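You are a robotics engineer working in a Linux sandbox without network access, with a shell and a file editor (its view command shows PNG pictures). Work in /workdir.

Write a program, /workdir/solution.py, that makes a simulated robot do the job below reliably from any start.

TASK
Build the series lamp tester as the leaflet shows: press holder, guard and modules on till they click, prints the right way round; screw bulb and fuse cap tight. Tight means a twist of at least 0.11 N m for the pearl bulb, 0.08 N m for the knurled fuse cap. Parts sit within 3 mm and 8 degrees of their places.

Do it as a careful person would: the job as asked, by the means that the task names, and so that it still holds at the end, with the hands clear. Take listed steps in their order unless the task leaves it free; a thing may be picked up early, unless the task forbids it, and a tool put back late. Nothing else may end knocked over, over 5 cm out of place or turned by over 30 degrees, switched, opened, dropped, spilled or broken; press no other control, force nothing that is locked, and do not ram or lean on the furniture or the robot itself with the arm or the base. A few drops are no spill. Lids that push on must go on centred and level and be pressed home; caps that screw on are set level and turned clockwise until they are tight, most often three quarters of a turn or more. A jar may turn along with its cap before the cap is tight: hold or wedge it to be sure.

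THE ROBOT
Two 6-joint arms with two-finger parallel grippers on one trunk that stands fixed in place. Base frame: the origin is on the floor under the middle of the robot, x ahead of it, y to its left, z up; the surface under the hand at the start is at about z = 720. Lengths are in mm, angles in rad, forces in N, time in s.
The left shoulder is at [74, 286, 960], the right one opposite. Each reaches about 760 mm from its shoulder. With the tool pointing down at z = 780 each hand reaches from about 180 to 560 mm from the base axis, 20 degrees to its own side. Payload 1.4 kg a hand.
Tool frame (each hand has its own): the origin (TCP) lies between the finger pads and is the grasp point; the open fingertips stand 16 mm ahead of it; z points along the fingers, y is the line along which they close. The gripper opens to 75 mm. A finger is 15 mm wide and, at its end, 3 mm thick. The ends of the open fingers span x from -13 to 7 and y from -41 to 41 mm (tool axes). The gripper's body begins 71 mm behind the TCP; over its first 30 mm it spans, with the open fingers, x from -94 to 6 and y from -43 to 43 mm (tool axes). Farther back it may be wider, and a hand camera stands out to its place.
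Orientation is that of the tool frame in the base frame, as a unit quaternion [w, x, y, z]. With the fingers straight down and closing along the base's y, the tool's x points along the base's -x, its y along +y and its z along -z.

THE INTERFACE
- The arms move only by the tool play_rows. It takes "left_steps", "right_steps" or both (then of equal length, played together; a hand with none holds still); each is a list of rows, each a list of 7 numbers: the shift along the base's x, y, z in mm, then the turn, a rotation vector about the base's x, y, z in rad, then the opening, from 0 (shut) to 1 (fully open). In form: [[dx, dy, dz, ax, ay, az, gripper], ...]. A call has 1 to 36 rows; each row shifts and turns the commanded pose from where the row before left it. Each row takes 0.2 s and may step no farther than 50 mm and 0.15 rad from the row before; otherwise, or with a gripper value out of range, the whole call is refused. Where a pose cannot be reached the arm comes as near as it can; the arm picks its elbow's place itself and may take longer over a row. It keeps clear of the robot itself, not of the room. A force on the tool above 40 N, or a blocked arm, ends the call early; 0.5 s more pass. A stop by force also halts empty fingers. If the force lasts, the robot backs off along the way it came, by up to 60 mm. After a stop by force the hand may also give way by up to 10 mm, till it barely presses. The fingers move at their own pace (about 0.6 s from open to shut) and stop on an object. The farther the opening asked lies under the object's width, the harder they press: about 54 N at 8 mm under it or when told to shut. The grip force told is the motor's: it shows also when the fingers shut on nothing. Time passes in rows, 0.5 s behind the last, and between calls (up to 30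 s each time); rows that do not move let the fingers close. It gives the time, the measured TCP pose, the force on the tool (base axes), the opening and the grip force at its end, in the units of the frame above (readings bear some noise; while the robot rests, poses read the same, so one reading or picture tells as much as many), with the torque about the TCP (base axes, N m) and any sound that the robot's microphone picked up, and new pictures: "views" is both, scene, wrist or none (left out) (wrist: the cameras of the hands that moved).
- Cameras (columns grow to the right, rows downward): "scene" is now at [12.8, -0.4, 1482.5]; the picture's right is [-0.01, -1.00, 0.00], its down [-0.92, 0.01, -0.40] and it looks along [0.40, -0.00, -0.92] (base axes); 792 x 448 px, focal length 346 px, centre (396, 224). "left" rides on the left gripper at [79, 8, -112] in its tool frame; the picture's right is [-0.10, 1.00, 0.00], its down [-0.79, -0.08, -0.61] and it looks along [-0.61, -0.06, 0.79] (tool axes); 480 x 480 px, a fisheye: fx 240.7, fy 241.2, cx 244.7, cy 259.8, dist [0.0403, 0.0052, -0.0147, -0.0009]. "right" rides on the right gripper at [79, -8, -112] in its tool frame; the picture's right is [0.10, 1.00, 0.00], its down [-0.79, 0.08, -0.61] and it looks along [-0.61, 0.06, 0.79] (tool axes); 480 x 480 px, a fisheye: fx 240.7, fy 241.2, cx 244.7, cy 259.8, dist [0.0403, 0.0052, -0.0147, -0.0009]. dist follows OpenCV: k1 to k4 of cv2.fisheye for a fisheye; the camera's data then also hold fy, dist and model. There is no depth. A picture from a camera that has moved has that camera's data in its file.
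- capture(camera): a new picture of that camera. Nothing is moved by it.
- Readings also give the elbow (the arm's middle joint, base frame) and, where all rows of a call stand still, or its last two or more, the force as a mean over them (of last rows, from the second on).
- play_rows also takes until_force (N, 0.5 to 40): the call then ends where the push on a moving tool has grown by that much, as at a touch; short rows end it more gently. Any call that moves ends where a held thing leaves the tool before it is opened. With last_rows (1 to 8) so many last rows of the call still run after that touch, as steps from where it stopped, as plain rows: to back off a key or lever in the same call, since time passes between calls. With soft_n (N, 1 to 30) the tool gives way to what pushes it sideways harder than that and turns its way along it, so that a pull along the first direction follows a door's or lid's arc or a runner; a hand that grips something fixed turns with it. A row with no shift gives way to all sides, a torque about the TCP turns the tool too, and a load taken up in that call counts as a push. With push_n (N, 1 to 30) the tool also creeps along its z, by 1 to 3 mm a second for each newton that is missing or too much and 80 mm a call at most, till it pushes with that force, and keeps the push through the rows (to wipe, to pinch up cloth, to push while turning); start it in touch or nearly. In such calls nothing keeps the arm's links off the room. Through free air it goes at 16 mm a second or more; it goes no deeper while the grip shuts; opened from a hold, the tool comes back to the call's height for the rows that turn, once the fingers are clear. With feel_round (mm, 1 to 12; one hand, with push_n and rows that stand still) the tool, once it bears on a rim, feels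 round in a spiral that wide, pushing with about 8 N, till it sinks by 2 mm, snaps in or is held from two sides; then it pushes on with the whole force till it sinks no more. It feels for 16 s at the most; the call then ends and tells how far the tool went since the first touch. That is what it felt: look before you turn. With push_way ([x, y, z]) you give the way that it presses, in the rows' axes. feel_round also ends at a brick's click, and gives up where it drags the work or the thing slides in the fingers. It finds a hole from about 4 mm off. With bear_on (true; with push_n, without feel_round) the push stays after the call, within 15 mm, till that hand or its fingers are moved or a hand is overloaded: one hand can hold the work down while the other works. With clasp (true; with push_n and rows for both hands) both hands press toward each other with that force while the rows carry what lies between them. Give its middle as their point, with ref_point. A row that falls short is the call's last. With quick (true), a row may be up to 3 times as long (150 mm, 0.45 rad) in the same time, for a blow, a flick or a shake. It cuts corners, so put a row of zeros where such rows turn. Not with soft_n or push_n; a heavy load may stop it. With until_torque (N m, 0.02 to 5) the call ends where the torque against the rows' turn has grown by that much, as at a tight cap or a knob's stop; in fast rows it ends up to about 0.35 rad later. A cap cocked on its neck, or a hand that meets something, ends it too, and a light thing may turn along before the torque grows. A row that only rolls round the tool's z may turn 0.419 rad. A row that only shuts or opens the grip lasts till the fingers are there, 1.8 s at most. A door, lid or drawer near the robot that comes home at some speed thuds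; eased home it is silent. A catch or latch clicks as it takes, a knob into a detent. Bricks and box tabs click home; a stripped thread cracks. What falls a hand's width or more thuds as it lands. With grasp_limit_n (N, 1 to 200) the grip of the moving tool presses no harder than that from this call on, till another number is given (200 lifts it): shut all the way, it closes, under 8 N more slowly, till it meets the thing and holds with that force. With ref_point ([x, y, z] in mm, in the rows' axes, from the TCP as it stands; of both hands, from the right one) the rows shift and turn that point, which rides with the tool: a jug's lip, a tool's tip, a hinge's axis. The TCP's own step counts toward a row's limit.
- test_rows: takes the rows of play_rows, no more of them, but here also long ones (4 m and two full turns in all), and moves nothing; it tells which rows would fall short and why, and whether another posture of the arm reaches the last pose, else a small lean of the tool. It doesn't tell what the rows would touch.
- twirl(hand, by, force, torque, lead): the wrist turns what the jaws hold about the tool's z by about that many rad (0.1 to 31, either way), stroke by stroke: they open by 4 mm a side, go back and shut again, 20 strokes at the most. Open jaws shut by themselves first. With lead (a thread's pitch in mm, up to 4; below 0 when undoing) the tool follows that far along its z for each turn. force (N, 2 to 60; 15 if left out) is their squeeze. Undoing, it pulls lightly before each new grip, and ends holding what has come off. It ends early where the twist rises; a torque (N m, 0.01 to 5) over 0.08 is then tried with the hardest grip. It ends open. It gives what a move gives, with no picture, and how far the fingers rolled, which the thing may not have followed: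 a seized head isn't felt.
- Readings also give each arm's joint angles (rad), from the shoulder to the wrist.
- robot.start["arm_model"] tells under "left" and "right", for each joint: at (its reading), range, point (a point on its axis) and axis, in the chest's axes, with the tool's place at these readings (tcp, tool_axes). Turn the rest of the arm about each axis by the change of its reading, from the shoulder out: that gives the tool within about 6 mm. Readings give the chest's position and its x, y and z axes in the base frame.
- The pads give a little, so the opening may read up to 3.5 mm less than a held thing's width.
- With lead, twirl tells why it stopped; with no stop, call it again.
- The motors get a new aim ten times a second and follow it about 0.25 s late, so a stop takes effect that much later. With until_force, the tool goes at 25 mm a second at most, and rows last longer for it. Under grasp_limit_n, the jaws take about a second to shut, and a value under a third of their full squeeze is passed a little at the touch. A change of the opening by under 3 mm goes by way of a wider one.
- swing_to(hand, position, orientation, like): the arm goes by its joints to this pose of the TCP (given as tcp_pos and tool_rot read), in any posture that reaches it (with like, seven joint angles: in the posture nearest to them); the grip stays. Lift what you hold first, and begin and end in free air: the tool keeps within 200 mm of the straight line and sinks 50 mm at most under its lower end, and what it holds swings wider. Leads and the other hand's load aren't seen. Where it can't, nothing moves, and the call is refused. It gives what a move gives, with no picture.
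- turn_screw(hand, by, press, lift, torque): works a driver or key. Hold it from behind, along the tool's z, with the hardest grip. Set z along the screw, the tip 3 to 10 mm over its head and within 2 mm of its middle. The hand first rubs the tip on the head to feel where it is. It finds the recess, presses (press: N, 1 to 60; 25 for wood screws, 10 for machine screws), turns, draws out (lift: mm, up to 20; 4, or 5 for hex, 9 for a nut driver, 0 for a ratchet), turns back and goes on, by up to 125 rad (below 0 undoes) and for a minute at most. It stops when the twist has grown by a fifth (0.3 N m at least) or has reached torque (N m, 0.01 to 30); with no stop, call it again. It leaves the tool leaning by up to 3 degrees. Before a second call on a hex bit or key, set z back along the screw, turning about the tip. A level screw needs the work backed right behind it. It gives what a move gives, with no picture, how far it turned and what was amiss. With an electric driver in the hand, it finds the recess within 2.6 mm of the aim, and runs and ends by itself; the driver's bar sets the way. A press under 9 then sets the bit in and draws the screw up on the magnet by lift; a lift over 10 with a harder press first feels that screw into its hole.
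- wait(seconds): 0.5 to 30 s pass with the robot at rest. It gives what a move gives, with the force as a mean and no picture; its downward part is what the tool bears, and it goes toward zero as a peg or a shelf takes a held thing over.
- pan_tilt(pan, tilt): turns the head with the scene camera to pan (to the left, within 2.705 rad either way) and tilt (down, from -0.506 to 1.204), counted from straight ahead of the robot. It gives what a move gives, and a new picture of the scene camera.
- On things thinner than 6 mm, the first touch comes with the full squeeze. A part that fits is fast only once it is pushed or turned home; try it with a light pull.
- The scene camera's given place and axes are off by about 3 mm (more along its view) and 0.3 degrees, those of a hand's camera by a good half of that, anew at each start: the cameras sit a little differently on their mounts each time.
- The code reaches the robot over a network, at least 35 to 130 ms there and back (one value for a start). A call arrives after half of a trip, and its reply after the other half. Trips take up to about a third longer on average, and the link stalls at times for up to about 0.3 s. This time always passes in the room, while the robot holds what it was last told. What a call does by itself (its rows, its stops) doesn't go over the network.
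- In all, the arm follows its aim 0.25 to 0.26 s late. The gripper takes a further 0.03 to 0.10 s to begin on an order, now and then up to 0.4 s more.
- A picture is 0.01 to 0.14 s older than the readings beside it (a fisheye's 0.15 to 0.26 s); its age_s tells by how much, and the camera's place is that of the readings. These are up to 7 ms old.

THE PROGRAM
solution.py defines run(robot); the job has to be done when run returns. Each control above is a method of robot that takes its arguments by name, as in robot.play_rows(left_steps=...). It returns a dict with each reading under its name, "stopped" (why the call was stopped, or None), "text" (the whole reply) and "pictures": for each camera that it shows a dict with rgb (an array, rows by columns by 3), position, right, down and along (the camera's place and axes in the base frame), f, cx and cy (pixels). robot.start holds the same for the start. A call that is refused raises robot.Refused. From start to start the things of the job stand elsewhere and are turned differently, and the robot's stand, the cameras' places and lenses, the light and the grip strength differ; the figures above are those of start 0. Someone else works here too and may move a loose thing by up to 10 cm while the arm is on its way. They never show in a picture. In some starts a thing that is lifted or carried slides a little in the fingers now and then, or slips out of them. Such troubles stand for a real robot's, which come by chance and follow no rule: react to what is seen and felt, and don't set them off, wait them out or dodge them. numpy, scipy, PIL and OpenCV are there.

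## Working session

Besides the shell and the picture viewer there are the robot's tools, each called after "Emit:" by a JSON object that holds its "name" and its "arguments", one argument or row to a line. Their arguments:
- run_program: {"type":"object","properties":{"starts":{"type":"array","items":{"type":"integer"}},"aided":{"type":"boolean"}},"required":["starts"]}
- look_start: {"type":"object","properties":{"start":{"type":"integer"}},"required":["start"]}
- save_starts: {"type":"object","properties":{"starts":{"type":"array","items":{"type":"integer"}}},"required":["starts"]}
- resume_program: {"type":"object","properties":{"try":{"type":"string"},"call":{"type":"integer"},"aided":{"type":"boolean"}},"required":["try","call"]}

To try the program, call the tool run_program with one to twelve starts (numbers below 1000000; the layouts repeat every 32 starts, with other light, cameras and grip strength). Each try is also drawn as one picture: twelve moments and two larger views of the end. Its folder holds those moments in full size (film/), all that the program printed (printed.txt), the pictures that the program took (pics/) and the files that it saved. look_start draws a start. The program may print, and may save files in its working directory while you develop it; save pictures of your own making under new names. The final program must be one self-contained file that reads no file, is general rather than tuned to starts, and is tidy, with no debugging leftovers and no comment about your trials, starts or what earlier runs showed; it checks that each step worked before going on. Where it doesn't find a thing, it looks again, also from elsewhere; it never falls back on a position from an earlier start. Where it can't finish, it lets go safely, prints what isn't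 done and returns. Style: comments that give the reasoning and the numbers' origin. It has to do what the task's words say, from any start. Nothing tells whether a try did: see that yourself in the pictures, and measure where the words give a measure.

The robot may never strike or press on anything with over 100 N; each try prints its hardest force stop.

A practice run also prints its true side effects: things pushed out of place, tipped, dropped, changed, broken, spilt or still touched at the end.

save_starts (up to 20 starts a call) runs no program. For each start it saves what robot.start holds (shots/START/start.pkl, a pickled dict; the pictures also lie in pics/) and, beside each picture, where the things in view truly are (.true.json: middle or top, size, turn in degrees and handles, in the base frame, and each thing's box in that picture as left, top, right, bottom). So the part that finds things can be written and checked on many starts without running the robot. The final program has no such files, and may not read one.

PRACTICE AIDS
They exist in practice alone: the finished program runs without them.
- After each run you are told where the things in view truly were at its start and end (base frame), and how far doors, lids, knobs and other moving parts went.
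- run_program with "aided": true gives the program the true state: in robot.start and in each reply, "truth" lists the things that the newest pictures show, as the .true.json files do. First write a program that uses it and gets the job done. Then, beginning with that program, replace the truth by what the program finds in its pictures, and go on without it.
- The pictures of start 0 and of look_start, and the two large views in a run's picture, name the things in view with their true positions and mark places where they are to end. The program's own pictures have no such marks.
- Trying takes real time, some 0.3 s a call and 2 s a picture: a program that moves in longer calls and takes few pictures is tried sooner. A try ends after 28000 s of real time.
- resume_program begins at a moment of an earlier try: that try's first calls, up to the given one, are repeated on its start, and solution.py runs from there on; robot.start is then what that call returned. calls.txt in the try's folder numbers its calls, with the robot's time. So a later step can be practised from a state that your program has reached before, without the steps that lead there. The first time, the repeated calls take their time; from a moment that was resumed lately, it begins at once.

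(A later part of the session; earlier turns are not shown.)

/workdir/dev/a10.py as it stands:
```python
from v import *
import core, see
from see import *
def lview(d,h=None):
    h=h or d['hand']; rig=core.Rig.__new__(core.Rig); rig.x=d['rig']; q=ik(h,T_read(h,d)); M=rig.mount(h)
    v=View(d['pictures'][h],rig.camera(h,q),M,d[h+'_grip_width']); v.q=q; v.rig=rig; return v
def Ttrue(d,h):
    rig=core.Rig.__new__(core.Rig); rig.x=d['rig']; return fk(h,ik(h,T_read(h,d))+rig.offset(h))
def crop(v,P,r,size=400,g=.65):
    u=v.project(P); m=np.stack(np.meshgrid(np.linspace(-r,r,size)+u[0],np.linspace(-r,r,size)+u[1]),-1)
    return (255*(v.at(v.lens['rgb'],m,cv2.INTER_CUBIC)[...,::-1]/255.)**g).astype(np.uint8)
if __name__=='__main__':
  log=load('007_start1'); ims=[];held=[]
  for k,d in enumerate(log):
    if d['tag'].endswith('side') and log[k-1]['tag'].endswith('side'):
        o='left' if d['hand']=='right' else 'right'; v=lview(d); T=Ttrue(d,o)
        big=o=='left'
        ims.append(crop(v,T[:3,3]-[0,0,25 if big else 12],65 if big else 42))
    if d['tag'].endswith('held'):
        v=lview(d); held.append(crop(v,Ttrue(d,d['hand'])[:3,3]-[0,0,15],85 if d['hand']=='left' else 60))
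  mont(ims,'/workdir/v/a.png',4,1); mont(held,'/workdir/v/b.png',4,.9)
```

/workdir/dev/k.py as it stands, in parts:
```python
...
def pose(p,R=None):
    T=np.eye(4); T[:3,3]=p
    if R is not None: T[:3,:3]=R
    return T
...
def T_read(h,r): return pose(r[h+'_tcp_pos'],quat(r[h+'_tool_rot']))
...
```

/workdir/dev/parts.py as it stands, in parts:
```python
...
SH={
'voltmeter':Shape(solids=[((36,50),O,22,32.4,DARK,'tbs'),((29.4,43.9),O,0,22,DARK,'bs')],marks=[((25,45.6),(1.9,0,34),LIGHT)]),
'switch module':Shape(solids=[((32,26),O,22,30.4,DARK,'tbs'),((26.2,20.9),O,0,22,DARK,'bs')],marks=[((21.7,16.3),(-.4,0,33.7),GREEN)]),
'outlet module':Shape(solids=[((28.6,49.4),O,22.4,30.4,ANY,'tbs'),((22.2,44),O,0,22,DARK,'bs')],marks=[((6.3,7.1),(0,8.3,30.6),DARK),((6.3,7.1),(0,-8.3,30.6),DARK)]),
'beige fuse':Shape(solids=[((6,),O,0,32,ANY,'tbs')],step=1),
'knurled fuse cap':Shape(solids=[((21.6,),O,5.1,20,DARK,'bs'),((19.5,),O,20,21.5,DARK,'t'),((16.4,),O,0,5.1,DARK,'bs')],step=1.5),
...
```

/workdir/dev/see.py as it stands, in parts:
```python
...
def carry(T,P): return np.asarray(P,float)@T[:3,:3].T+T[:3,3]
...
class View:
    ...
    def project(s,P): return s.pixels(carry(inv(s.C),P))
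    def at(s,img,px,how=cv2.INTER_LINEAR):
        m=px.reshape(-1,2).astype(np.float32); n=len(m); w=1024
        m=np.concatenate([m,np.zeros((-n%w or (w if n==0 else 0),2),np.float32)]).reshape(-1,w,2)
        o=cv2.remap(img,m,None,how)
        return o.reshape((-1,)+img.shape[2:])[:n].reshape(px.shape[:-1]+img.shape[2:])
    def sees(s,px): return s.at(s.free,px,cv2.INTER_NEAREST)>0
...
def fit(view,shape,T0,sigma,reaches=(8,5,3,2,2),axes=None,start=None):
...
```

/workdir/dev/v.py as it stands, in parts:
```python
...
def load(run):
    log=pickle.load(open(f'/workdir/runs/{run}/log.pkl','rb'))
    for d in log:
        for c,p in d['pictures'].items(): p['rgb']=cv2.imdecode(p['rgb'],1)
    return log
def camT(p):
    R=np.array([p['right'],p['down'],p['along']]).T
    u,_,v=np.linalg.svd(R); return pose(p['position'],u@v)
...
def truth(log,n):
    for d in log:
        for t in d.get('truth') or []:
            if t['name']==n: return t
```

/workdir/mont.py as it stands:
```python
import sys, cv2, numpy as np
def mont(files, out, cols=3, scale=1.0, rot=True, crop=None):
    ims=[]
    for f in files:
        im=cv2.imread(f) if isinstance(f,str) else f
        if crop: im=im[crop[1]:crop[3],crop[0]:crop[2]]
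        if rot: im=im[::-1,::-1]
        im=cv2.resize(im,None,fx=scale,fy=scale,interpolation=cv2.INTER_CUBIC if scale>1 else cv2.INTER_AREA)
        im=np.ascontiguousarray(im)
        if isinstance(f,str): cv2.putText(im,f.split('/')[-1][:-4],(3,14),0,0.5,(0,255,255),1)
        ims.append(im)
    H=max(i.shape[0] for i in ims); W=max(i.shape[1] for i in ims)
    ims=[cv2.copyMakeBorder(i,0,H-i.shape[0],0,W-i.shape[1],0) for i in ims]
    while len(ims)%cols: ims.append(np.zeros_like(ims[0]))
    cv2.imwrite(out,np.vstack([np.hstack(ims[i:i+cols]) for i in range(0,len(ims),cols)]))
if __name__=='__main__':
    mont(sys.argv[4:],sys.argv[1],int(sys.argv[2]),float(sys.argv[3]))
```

View /workdir/v/a.png

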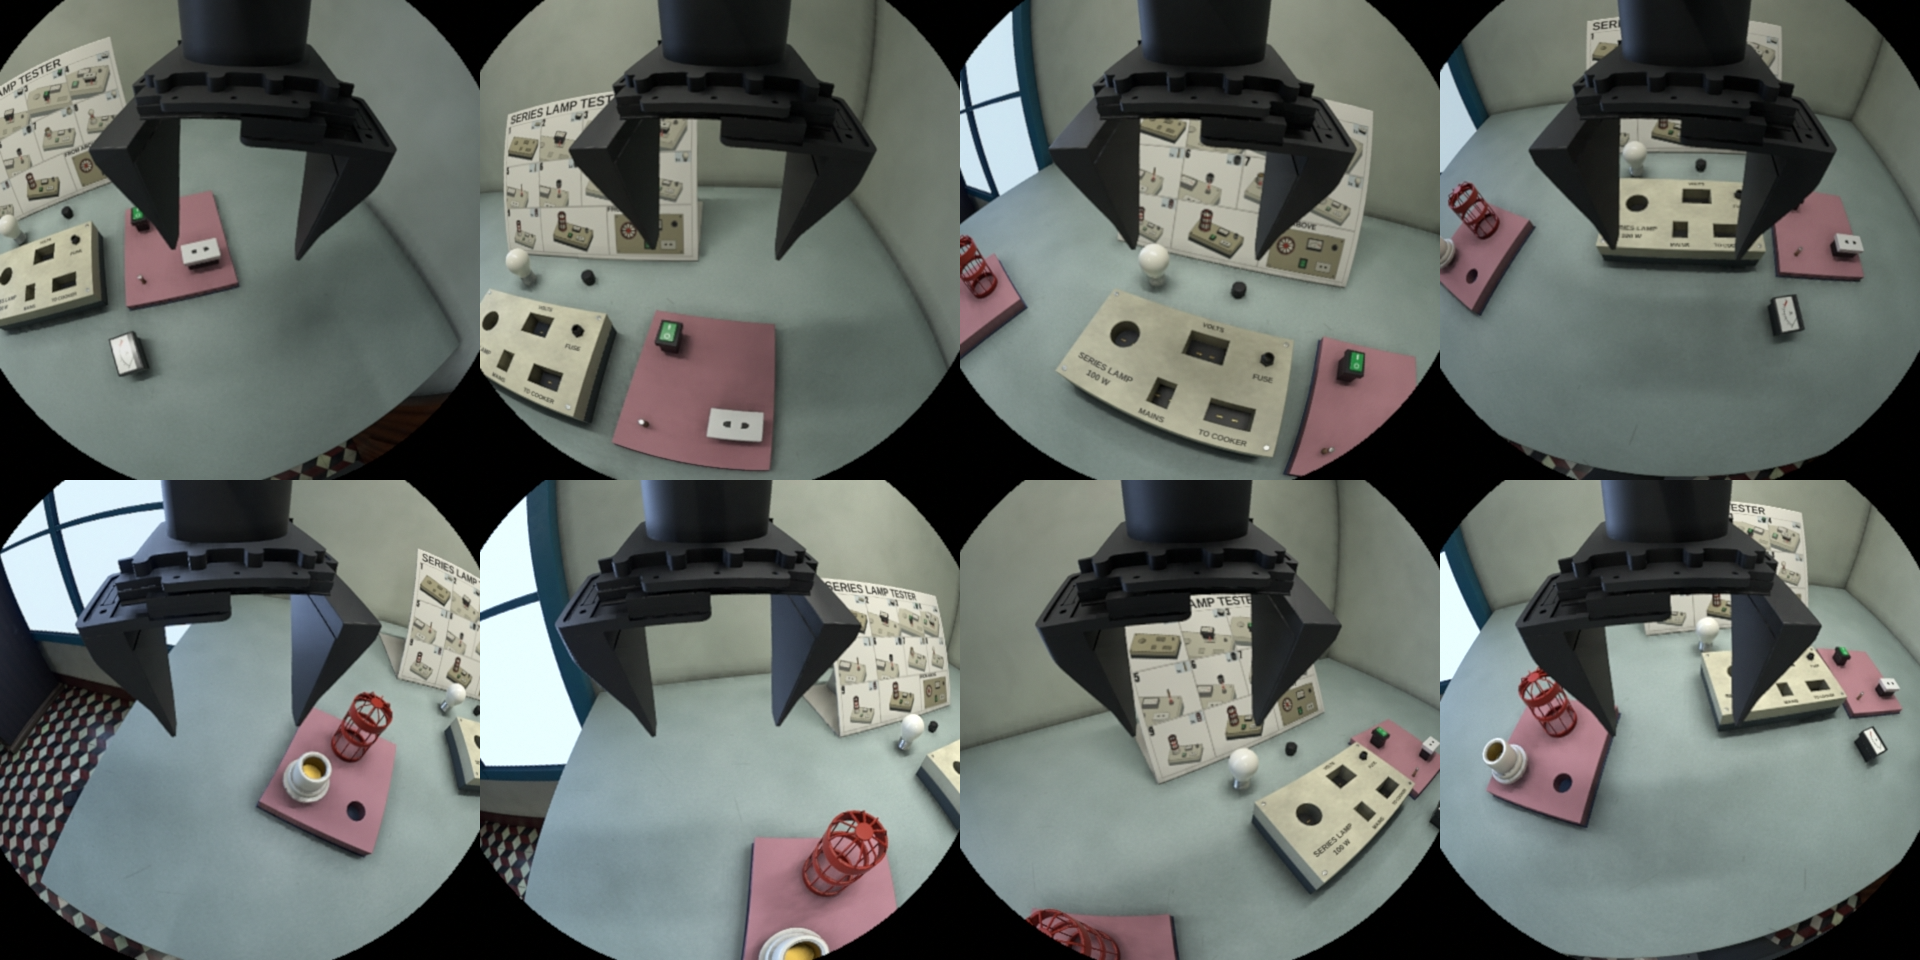

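View /workdir/v/b.png

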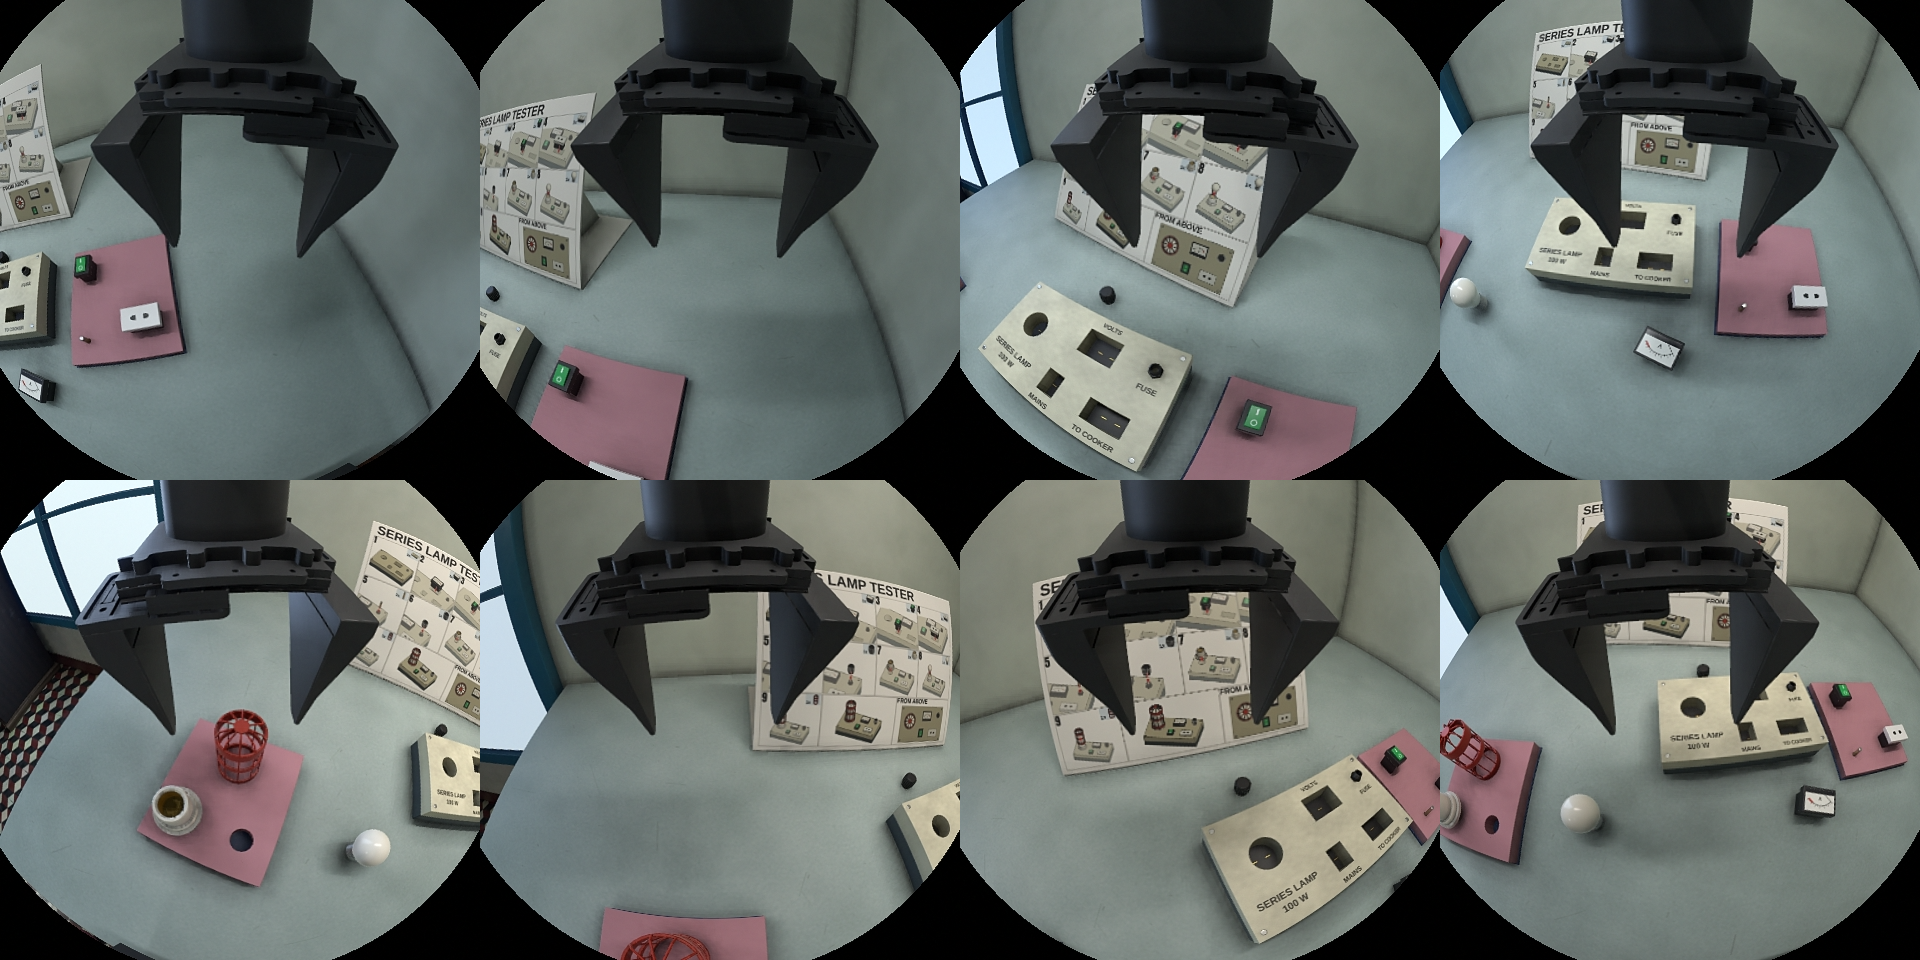

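```bash
cd /workdir/runs; for r in 011_start1 011_start2 011_start3 011_start5 012_start1 012_start2 012_start3 012_start23; do echo == $r; grep -E "^  (near|down|push|off)" $r/printed.txt | awk '{printf "%s", $1=="near"?"n":($1=="down"?"D":($1=="off"?" | ":"p"))}'; echo; done; grep -E "^  (hover|near|down)" 011_start1/printed.txt | cut -c1-220 | head -30; cd ../dev; python3 -c "
from v import *
for r in ['007_start1','007_start12','011_start1','011_start2','011_start3','011_start5','012_start1','012_start2','012_start3','012_start23']:
    log=load(r)
    from collections import Counter
    print(r,len(log),dict(Counter(d['tag'] for d in log if d['pictures'])))
"
```

```text
== 011_start1
nDpppppp | 
== 011_start2
nnDnDpppppp | nD | nDpppppp | 
== 011_start3
nDpppppp | nnnnnD | 
== 011_start5
nDnnnD | nD
== 012_start1
nD | nnnD | 
== 012_start2

== 012_start3
nDp | nD
== 012_start23
nDnD | nD | 
  hover t=21.8 tcp [489.6, -124.5, 817.4] F [0.7, 0.3, -0.8] M [0.0, -0.05, -0.01] w 48.8 | voltme [ 27. -23.] z 795.0 [778.0, 812.0] yaw -90.0 tilt 1 case [465.0, -100.0] -90.0
  near t=24.8 tcp [492.2, -124.3, 812.4] F [-1.0, 0.0, -1.0] M [0.04, 0.02, -0.01] w 48.8 | voltme [ 29. -23.] z 790.0 [773.0, 807.0] yaw -90.0 tilt 0 case [465.0, -100.0] -90.0
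  down t=26.1 tcp [493.0, -123.9, 804.3] F [-0.8, -0.6, 2.1] M [-0.05, 0.1, 0.01] w 48.8 | voltme [ 30. -22.] z 782.0 [765.0, 799.0] yaw -90.0 tilt 0 case [465.0, -100.0] -90.0
007_start1 165 {'case': 4, 'voltmeter': 2, 'voltmeter at': 1, 'grip': 8, 'voltmeter held': 1, 'voltmeter side': 2, 'switch module': 2, 'switch module at': 1, 'switch module held': 1, 'switch module side': 2, 'outlet module': 2, 'outlet module at': 1, 'outlet module held': 1, 'outlet module side': 2, 'beige fuse': 2, 'beige fuse at': 1, 'beige fuse held': 1, 'beige fuse side': 2, 'knurled fuse cap': 2, 'knurled fuse cap at': 1, 'knurled fuse cap held': 1, 'knurled fuse cap side': 2, 'lamp holder': 2, 'lamp holder at': 1, 'lamp holder held': 1, 'lamp holder side': 2, 'pearl bulb': 2, 'pearl bulb at': 1, 'pearl bulb held': 1, 'pearl bulb side': 2, 'bulb guard': 2, 'bulb guard at': 1, 'bulb guard held': 1, 'bulb guard side': 2}
007_start12 165 {'case': 4, 'voltmeter': 2, 'voltmeter at': 1, 'grip': 8, 'voltmeter held': 1, 'voltmeter side': 2, 'switch module': 2, 'switch module at': 1, 'switch module held': 1, 'switch module side': 2, 'outlet module': 2, 'outlet module at': 1, 'outlet module held': 1, 'outlet module side': 2, 'beige fuse': 2, 'beige fuse at': 1, 'beige fuse held': 1, 'beige fuse side': 2, 'knurled fuse cap': 2, 'knurled fuse cap at': 1, 'knurled fuse cap held': 1, 'knurled fuse cap side': 2, 'lamp holder': 2, 'lamp holder at': 1, 'lamp holder held': 1, 'lamp holder side': 2, 'pearl bulb': 2, 'pearl bulb at': 1, 'pearl bulb held': 1, 'pearl bulb side': 2, 'bulb guard': 2, 'bulb guard at': 1, 'bulb guard held': 1, 'bulb guard side': 2}
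011_start1 27 {'case': 2, 'voltmeter standing': 1, 'voltmeter held': 1, 'hover': 1, 'near': 1, 'down': 1, 'push': 8, 'voltmeter off': 1}
011_start2 71 {'case': 2, 'lamp holder standing': 1, 'lamp holder held': 1, 'hover': 4, 'near': 5, 'down': 4, 'push': 18, 'lamp holder off': 1, 'pearl bulb standing': 1, 'pearl bulb held': 1, 'pearl bulb off': 1, 'bulb guard standing': 1, 'bulb guard held': 1, '': 1, 'bulb guard off': 1}
011_start3 132 {'case': 2, 'lamp holder standing': 1, 'lamp holder held': 1, 'hover': 2, 'near': 6, 'down': 2, 'push': 10, 'lamp holder off': 1, 'pearl bulb standing': 1, 'pearl bulb held': 1, 'grip': 7, 'turn': 28, 'pearl bulb off': 1}
011_start5 120 {'case': 2, 'beige fuse standing': 1, 'beige fuse held': 1, 'hover': 3, 'near': 5, 'down': 3, '': 1, 'beige fuse off': 1, 'knurled fuse cap standing': 1, 'knurled fuse cap held': 1, 'push': 1, 'grip': 7, 'turn': 28}
012_start1 207 {'case': 4, 'side': 2, 'beige fuse standing': 1, 'beige fuse held': 1, 'hover': 2, 'near': 4, 'down': 2, '': 1, 'beige fuse off': 1, 'knurled fuse cap standing': 1, 'knurled fuse cap held': 1, 'push': 1, 'turn': 18, 'knurled fuse cap off': 1}
012_start2 14 {'case': 2, 'lamp holder standing': 1, 'lamp holder held': 1, 'hover': 1}
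012_start3 181 {'case': 2, 'lamp holder standing': 1, 'lamp holder held': 1, 'hover': 2, 'near': 2, 'down': 2, 'push': 3, 'lamp holder off': 1, 'pearl bulb standing': 1, 'pearl bulb held': 1, '': 1, 'turn': 16}
012_start23 199 {'case': 2, 'beige fuse standing': 1, 'beige fuse held': 1, 'hover': 3, 'near': 3, 'down': 3, '': 1, 'beige fuse off': 1, 'knurled fuse cap standing': 1, 'knurled fuse cap held': 1, 'push': 1, 'turn': 18, 'knurled fuse cap off': 1}
```

```bash
cd /workdir/dev; cat a11.py; python3 a10.py
```

```text
from a10 import *
from scipy.optimize import least_squares
O=(0,0); BR=np.array([0,-.3,-.7])
M={
'voltmeter':([23,29,43,26,46,3.5,33.6],lambda x:Shape(solids=[((36,50),O,x[0],x[6],DARK,'tbs'),((x[1],x[2]),O,0,x[0],DARK,'bs')],marks=[((x[3],x[4]),(x[5],0,34),LIGHT)])),
'switch module':([22,30,26,20,22,17,34,0],lambda x:Shape(solids=[((32,26),O,x[0],x[1],DARK,'tbs'),((x[2],x[3]),O,0,x[0],DARK,'bs')],marks=[((x[4],x[5]),(x[7],0,x[6]),GREEN)])),
'outlet module':([23,22,43,6,6.5,8.5,0],lambda x:Shape(solids=[((29,50),O,x[0],31,ANY,'tbs'),((x[1],x[2]),O,0,x[0],DARK,'bs')],marks=[((x[3],x[4]),(x[6],x[5],31),DARK),((x[3],x[4]),(x[6],-x[5],31),DARK)])),
'knurled fuse cap':([21.5,5,17,21,20],lambda x:Shape(solids=[((x[0],),O,x[1],x[4],DARK,'bs'),((19.5,),O,x[4],21.5,DARK,'t'),((x[2],),O,0,x[1],DARK,'bs')],step=1.5)),
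'lamp holder':([40,30,48,22,18,33,28],lambda x:Shape(solids=[((x[0],),O,x[1],58,ANY,'ts'),((x[2],),O,x[3],x[1],ANY,'ts'),((58,),O,x[4],x[3],ANY,'tb'),((x[5],),O,0,x[4],ANY,'bs')],marks=[((x[6],),(0,0,58),BR)])),
'pearl bulb':([52,26,2,23],lambda x:Shape(balls=[(44,x[0],ANY)],solids=[((x[1],),O,x[2],x[3],ANY,'bs'),((33,),O,30,40,ANY,'')])),
'bulb guard':([55,74,88,43,51,10,16],lambda x:Shape(marks=[((x[6],),(0,0,101),RED)],solids=[((x[0],),O,x[1],x[2],RED,'tbs'),((x[0],),O,x[3],x[4],RED,'bs'),((x[0],),O,0,x[5],RED,'bs')])),
}
def tpose(t): return pose(t['centre'][:2]+[t['foot_top_z'][0]],Rz(np.radians(t['yaw']+90)))
logs=[load(r) for r in ('007_start1','007_start12')]
ims=[]
for n,(x,mk) in M.items():
    x=np.array(x,float); V=[]
    for log in logs:
        P=tpose(truth(log,n)); 
        for k,d in enumerate(log):
            if d['tag']==n: V.append([lview(d),P,[6,6,2,.01,.01,.03]]); h=d['hand']; kk=len(V)-1
            if d['tag']==n+' at':
                T,i=fit(V[kk][0],mk(x),P,V[kk][2],(10,7,5,3,2)); G=inv(Ttrue(d,h))@T
            if d['tag']==n+' held' or (d['tag']==n+' side'): V.append([lview(d),Ttrue(d,h)@G,[5,5,5,.06,.06,.06]])
    x0=x.copy()
    for it in range(3):
        obs=[]
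        for e in V:
            best=max((fit(e[0],mk(x),e[1],e[2],(7,5,3,2,2),start=s+[0,0,0]) for s in ([0,0,0],[4,0,0],[-4,0,0],[0,4,0],[0,-4,0],[0,0,4],[0,0,-4])),key=lambda a:a[1]['score']); T,inf=best
            e[3:]=[T,inf['score']]
            if inf['score']>.5:
                m=(abs(inf['res'])<2.5)&(inf['g']>4); obs.append((e,T,inf['E'][m],inf['p'][m]+inf['nrm'][m]*inf['off'][m,None],inf['x'][:6]))
        K=len(x)
        def res(x,o,y):
            e,T,E,q,xx=o; T=nudge(T,y); F=mk(x).edges(carry(inv(T),e[0].C[:3,3])); p,nn=lay(e[0],T,F)
            D=np.linalg.norm(E[:,None,:3]-F[None,:,:3],axis=2)+1e3*(E[:,None,12]!=F[None,:,12])+10*(np.abs(E[:,3:6]@F[:,3:6].T)<.7); i=D.argmin(1)
            return np.r_[np.clip(np.sum((p[i]-q)*nn[i],1),-3,3)-y[6]*np.sign(E[:,9:12].sum(1))*(np.ptp(E[:,9:12],axis=1)==0),(y[:6]+xx)/e[2]*.5,y[6]*2]
        Y=np.zeros((len(obs),7))
        for gn in range(3):
            rows=[];rs=[]
            for a,o in enumerate(obs):
                r=res(x,o,Y[a]); J=np.zeros((len(r),K+7*len(obs)))
                for b in range(K): J[:,b]=np.clip((res(x+.02*np.eye(K)[b],o,Y[a])-r)/.02,-3,3)
                for b in range(7): ep=.02 if b<3 or b==6 else 2e-4; J[:,K+7*a+b]=(res(x,o,Y[a]+ep*np.eye(7)[b])-r)/ep
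                w=1/np.sqrt(1+(r/.5)**2); w[-7:]=1; rows.append(J*w[:,None]); rs.append(r*w)
            rows.append(np.eye(K,K+7*len(obs))*.3); rs.append((x-x0)*.3)
            dd=np.linalg.lstsq(np.vstack(rows),-np.concatenate(rs),rcond=None)[0]; x=x+dd[:K]; Y+=dd[K:].reshape(-1,7)
    print(n,x,[round(float(e[4]),2) for e in V])
    for a in (1,2,4): ims.append(cv2.resize(draw(V[a][0],mk(x),V[a][3],scale=3,r=85 if h=='left' else 55),(260,260),interpolation=cv2.INTER_AREA))
mont(ims,'/workdir/v/a.png',6,1)
```

View /workdir/v/a.png

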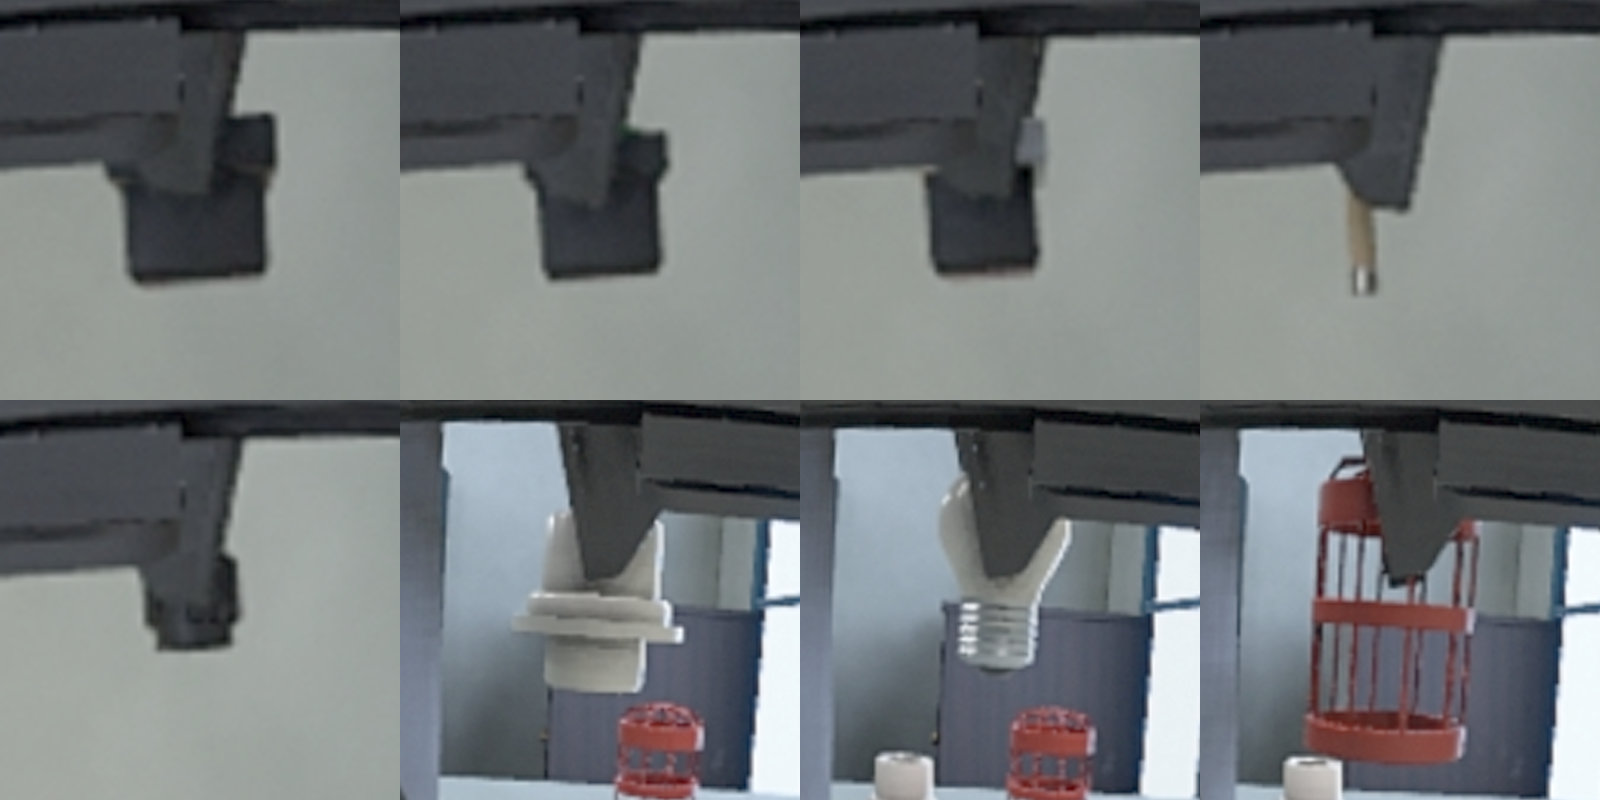

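View /workdir/v/b.png

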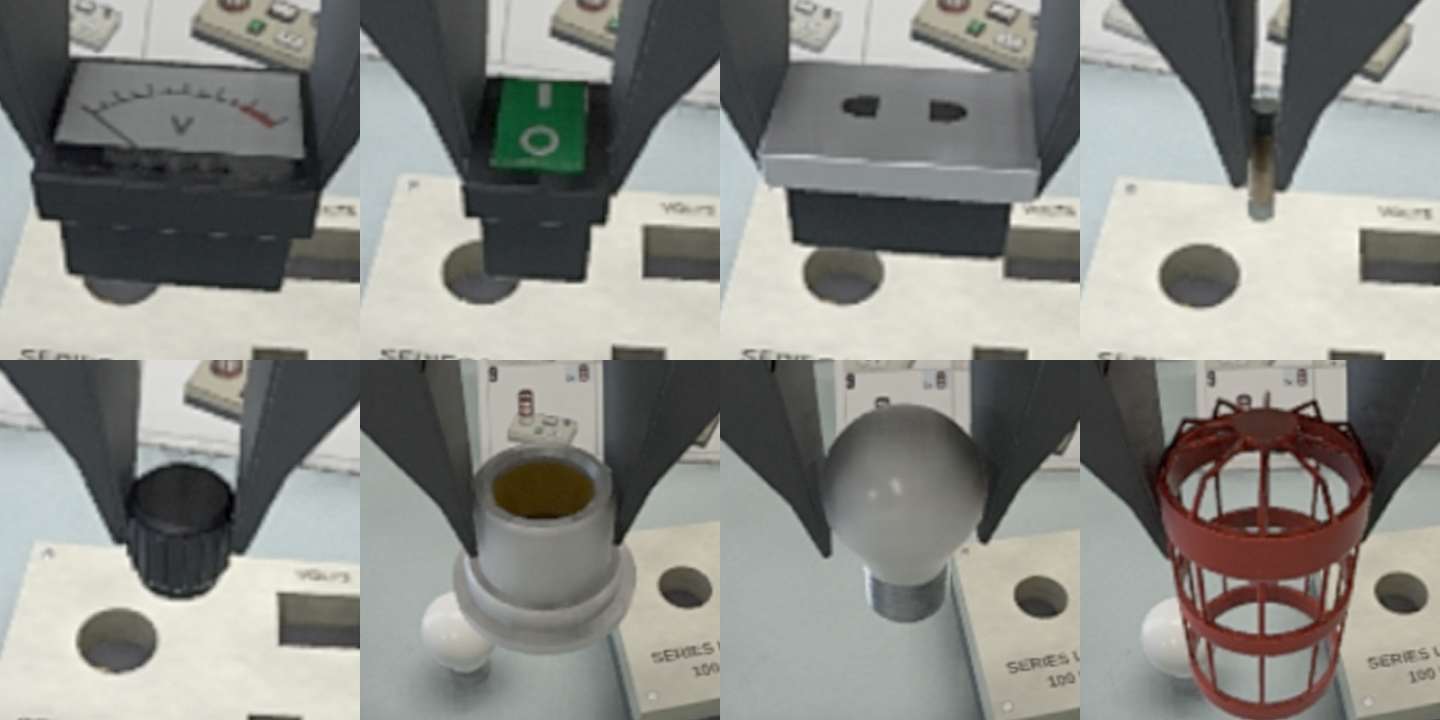

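```bash
cd /workdir/dev; cat > b2.py <<'E'
from a10 import *
import glob
runs=sorted(p.split('/')[-1] for p in glob.glob('/workdir/runs/013_*'))
log=load(runs[0]); d=log[-2]; print(d.keys()); p=d['pictures'][d['hand']]; print({k:v for k,v in p.items() if k!='rgb'})
import pickle
for s in (0,1,5):
    st=pickle.load(open(f'/workdir/shots/{s}/start.pkl','rb'))
    for h in BASE: print((inv(T_read(h,st))@camT(st['pictures'][h]))[:3].ravel().round(4).tolist())
print([t for d in log for t in d.get('truth') or [] if t['name'] in('leaflet',)][:1])
print({t['name'] for d in log for t in d.get('truth') or []})
ims=[]
for run in runs:
    log=load(run)
    for k,d in enumerate([d for d in log if d['tag']=='survey' and d['hand'] in d['pictures']]):
        if k not in (2,7): continue
        v=lview(d); X,Y=np.meshgrid(np.arange(250,700,10),np.arange(-450,450,10)); px=v.project(np.stack([X,Y,0*X+720],-1))
        L=np.log(cv2.GaussianBlur(v.rgb,(0,0),.8)+6); t=np.median(v.at(L,px)[v.sees(px)],0); L-=t
        a=L[...,0]-L[...,1]; b=L[...,2]-L[...,1]; l=L.mean(2)
        ims.append(np.clip(np.stack([128+b*600,128+l*120,128+a*500],-1),0,255).astype(np.uint8))
mont(ims,'/workdir/v/a.png',6,.66)
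E
python3 b2.py
```

```text
dict_keys(['stopped', 'text', 'time_s', 'left_tcp_pos', 'left_tool_rot', 'left_wrist_force', 'left_ft_torque', 'left_grip_width', 'left_grip_force', 'left_joint angles', 'left_elbow', 'right_tcp_pos', 'right_tool_rot', 'right_wrist_force', 'right_ft_torque', 'right_grip_width', 'right_grip_force', 'right_joint angles', 'right_elbow', 'chest position', 'chest axes', 'head pan, tilt', 'truth', "left joints allow a turn about the tool's z of", "right joints allow a turn about the tool's z of", 'tag', 'hand', 'cmd', 'wall', 'rig', 'fn', 'kw', 'pictures'])
{'position': array([ 292.7,   97.2, 1041.2]), 'right': array([ 0.09,  1.  , -0.  ]), 'down': array([ 0.79, -0.07,  0.61]), 'along': array([ 0.6 , -0.06, -0.8 ]), 'f': 240.7, 'cx': 244.7, 'cy': 259.8, 'fy': 241.2, 'dist': array([ 0.04,  0.01, -0.01, -0.  ]), 'model': 'fisheye', 'age_s': 0.202}
[-0.0976, -0.7871, -0.609, 78.3232, 0.9952, -0.0772, -0.0598, 7.6655, 0.0, -0.6119, 0.7909, -111.8148]
[0.098, -0.787, -0.6091, 78.7433, 0.9952, 0.0769, 0.0608, -8.3649, -0.001, -0.6122, 0.7907, -112.4258]
[-0.0954, -0.7862, -0.6106, 79.7594, 0.9954, -0.0755, -0.0583, 7.1317, -0.0003, -0.6134, 0.7898, -111.8831]
[0.0995, -0.7871, -0.6087, 79.275, 0.995, 0.0787, 0.0609, -8.225, -0.0, -0.6117, 0.7911, -112.6101]
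[-0.098, -0.7859, -0.6106, 79.4979, 0.9952, -0.0776, -0.06, 7.9635, -0.0002, -0.6135, 0.7897, -112.1846]
[0.0965, -0.7861, -0.6105, 79.2936, 0.9953, 0.076, 0.0595, -7.3175, -0.0004, -0.6134, 0.7898, -112.2161]
[]
{'knurled fuse cap', 'voltmeter', 'lamp parts pad', 'pearl bulb', 'module pad', 'outlet module', 'bulb guard', 'lamp holder', 'beige fuse', 'switch module', 'tester case', 'lamp tester leaflet'}
```

View /workdir/v/a.png

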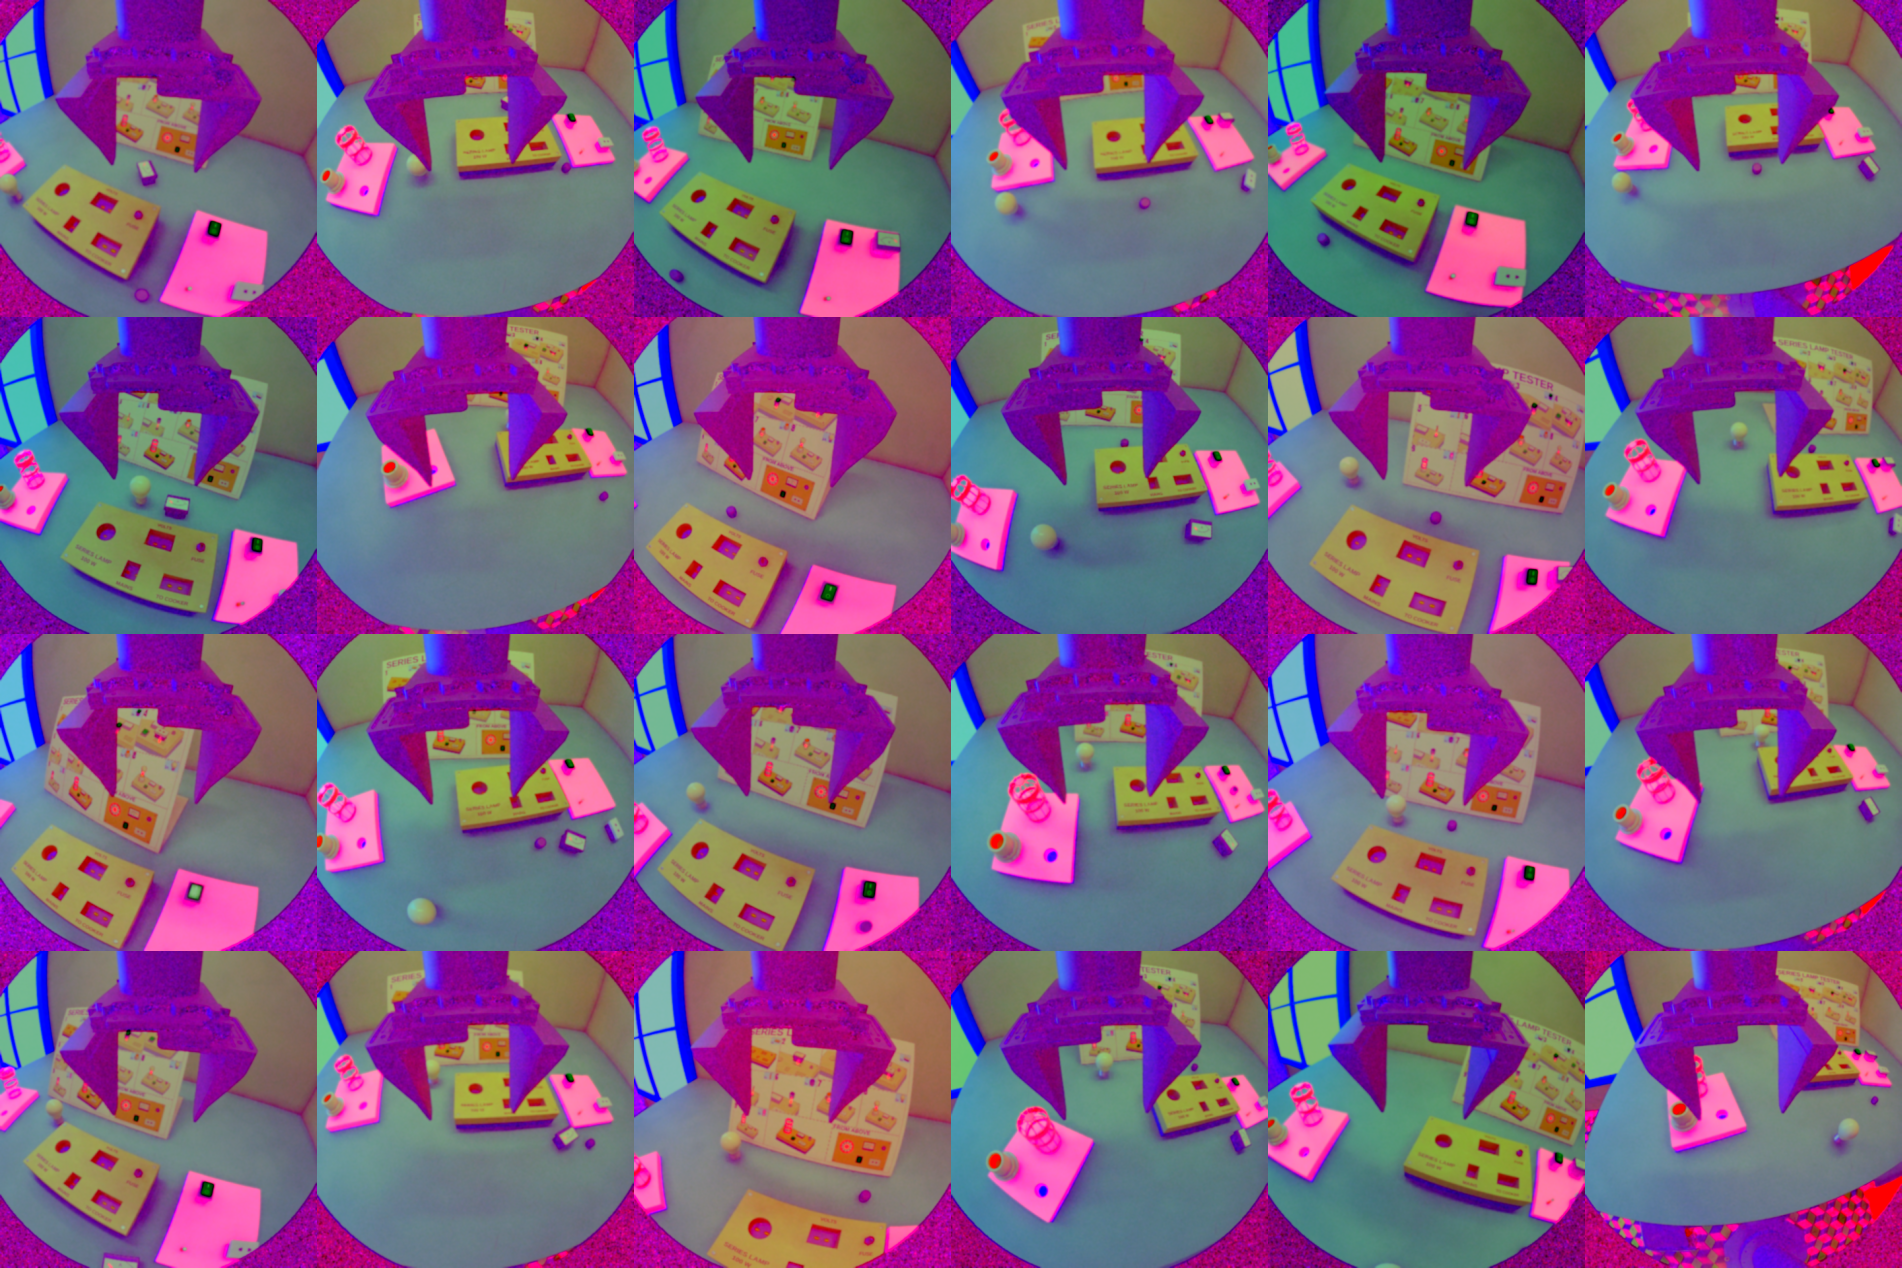

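```bash
cd /workdir/dev; cat > b3.py <<'E'
from a10 import *
from parts import *
def tpose(t): return pose(t['centre'][:2]+[t['foot_top_z'][0]],Rz(np.radians(t['yaw']+90)))
ims=[]
for run in ('007_start1','007_start12'):
  log=load(run)
  for n,z in (('voltmeter',34),('switch module',33.7),('outlet module',31)):
    d=[d for d in log if d['tag']==n+' at'][0]; v=lview(d); P=tpose(truth(log,n))
    T,i=max((fit(v,SH[n],P,[6,6,3,.01,.01,.03],(7,5,3,2,2),start=s+[0,0,0]) for s in ([0,0,0],[4,0,0],[-4,0,0],[0,4,0],[0,-4,0])),key=lambda a:a[1]['score'])
    X,Y=np.meshgrid(np.arange(22,-22,-.1),np.arange(30,-30,-.1),indexing='ij')
    im=v.at(v.lens['rgb'],v.project(carry(T,np.stack([X,Y,0*X+z],-1))),cv2.INTER_CUBIC)[...,::-1]
    im=(255*(im/255.)**.7).astype(np.uint8)
    for a in range(-30,31,5):
        cv2.line(im,(300+10*a,0),(300+10*a,8+8*(a==0)),(0,255,255)); cv2.line(im,(0,220+10*a),(8+8*(a==0),220+10*a),(0,255,255))
    ims.append(im)
mont(ims,'/workdir/v/a.png',3,1,rot=False)
E
python3 b3.py
```

```text
(no output)
```

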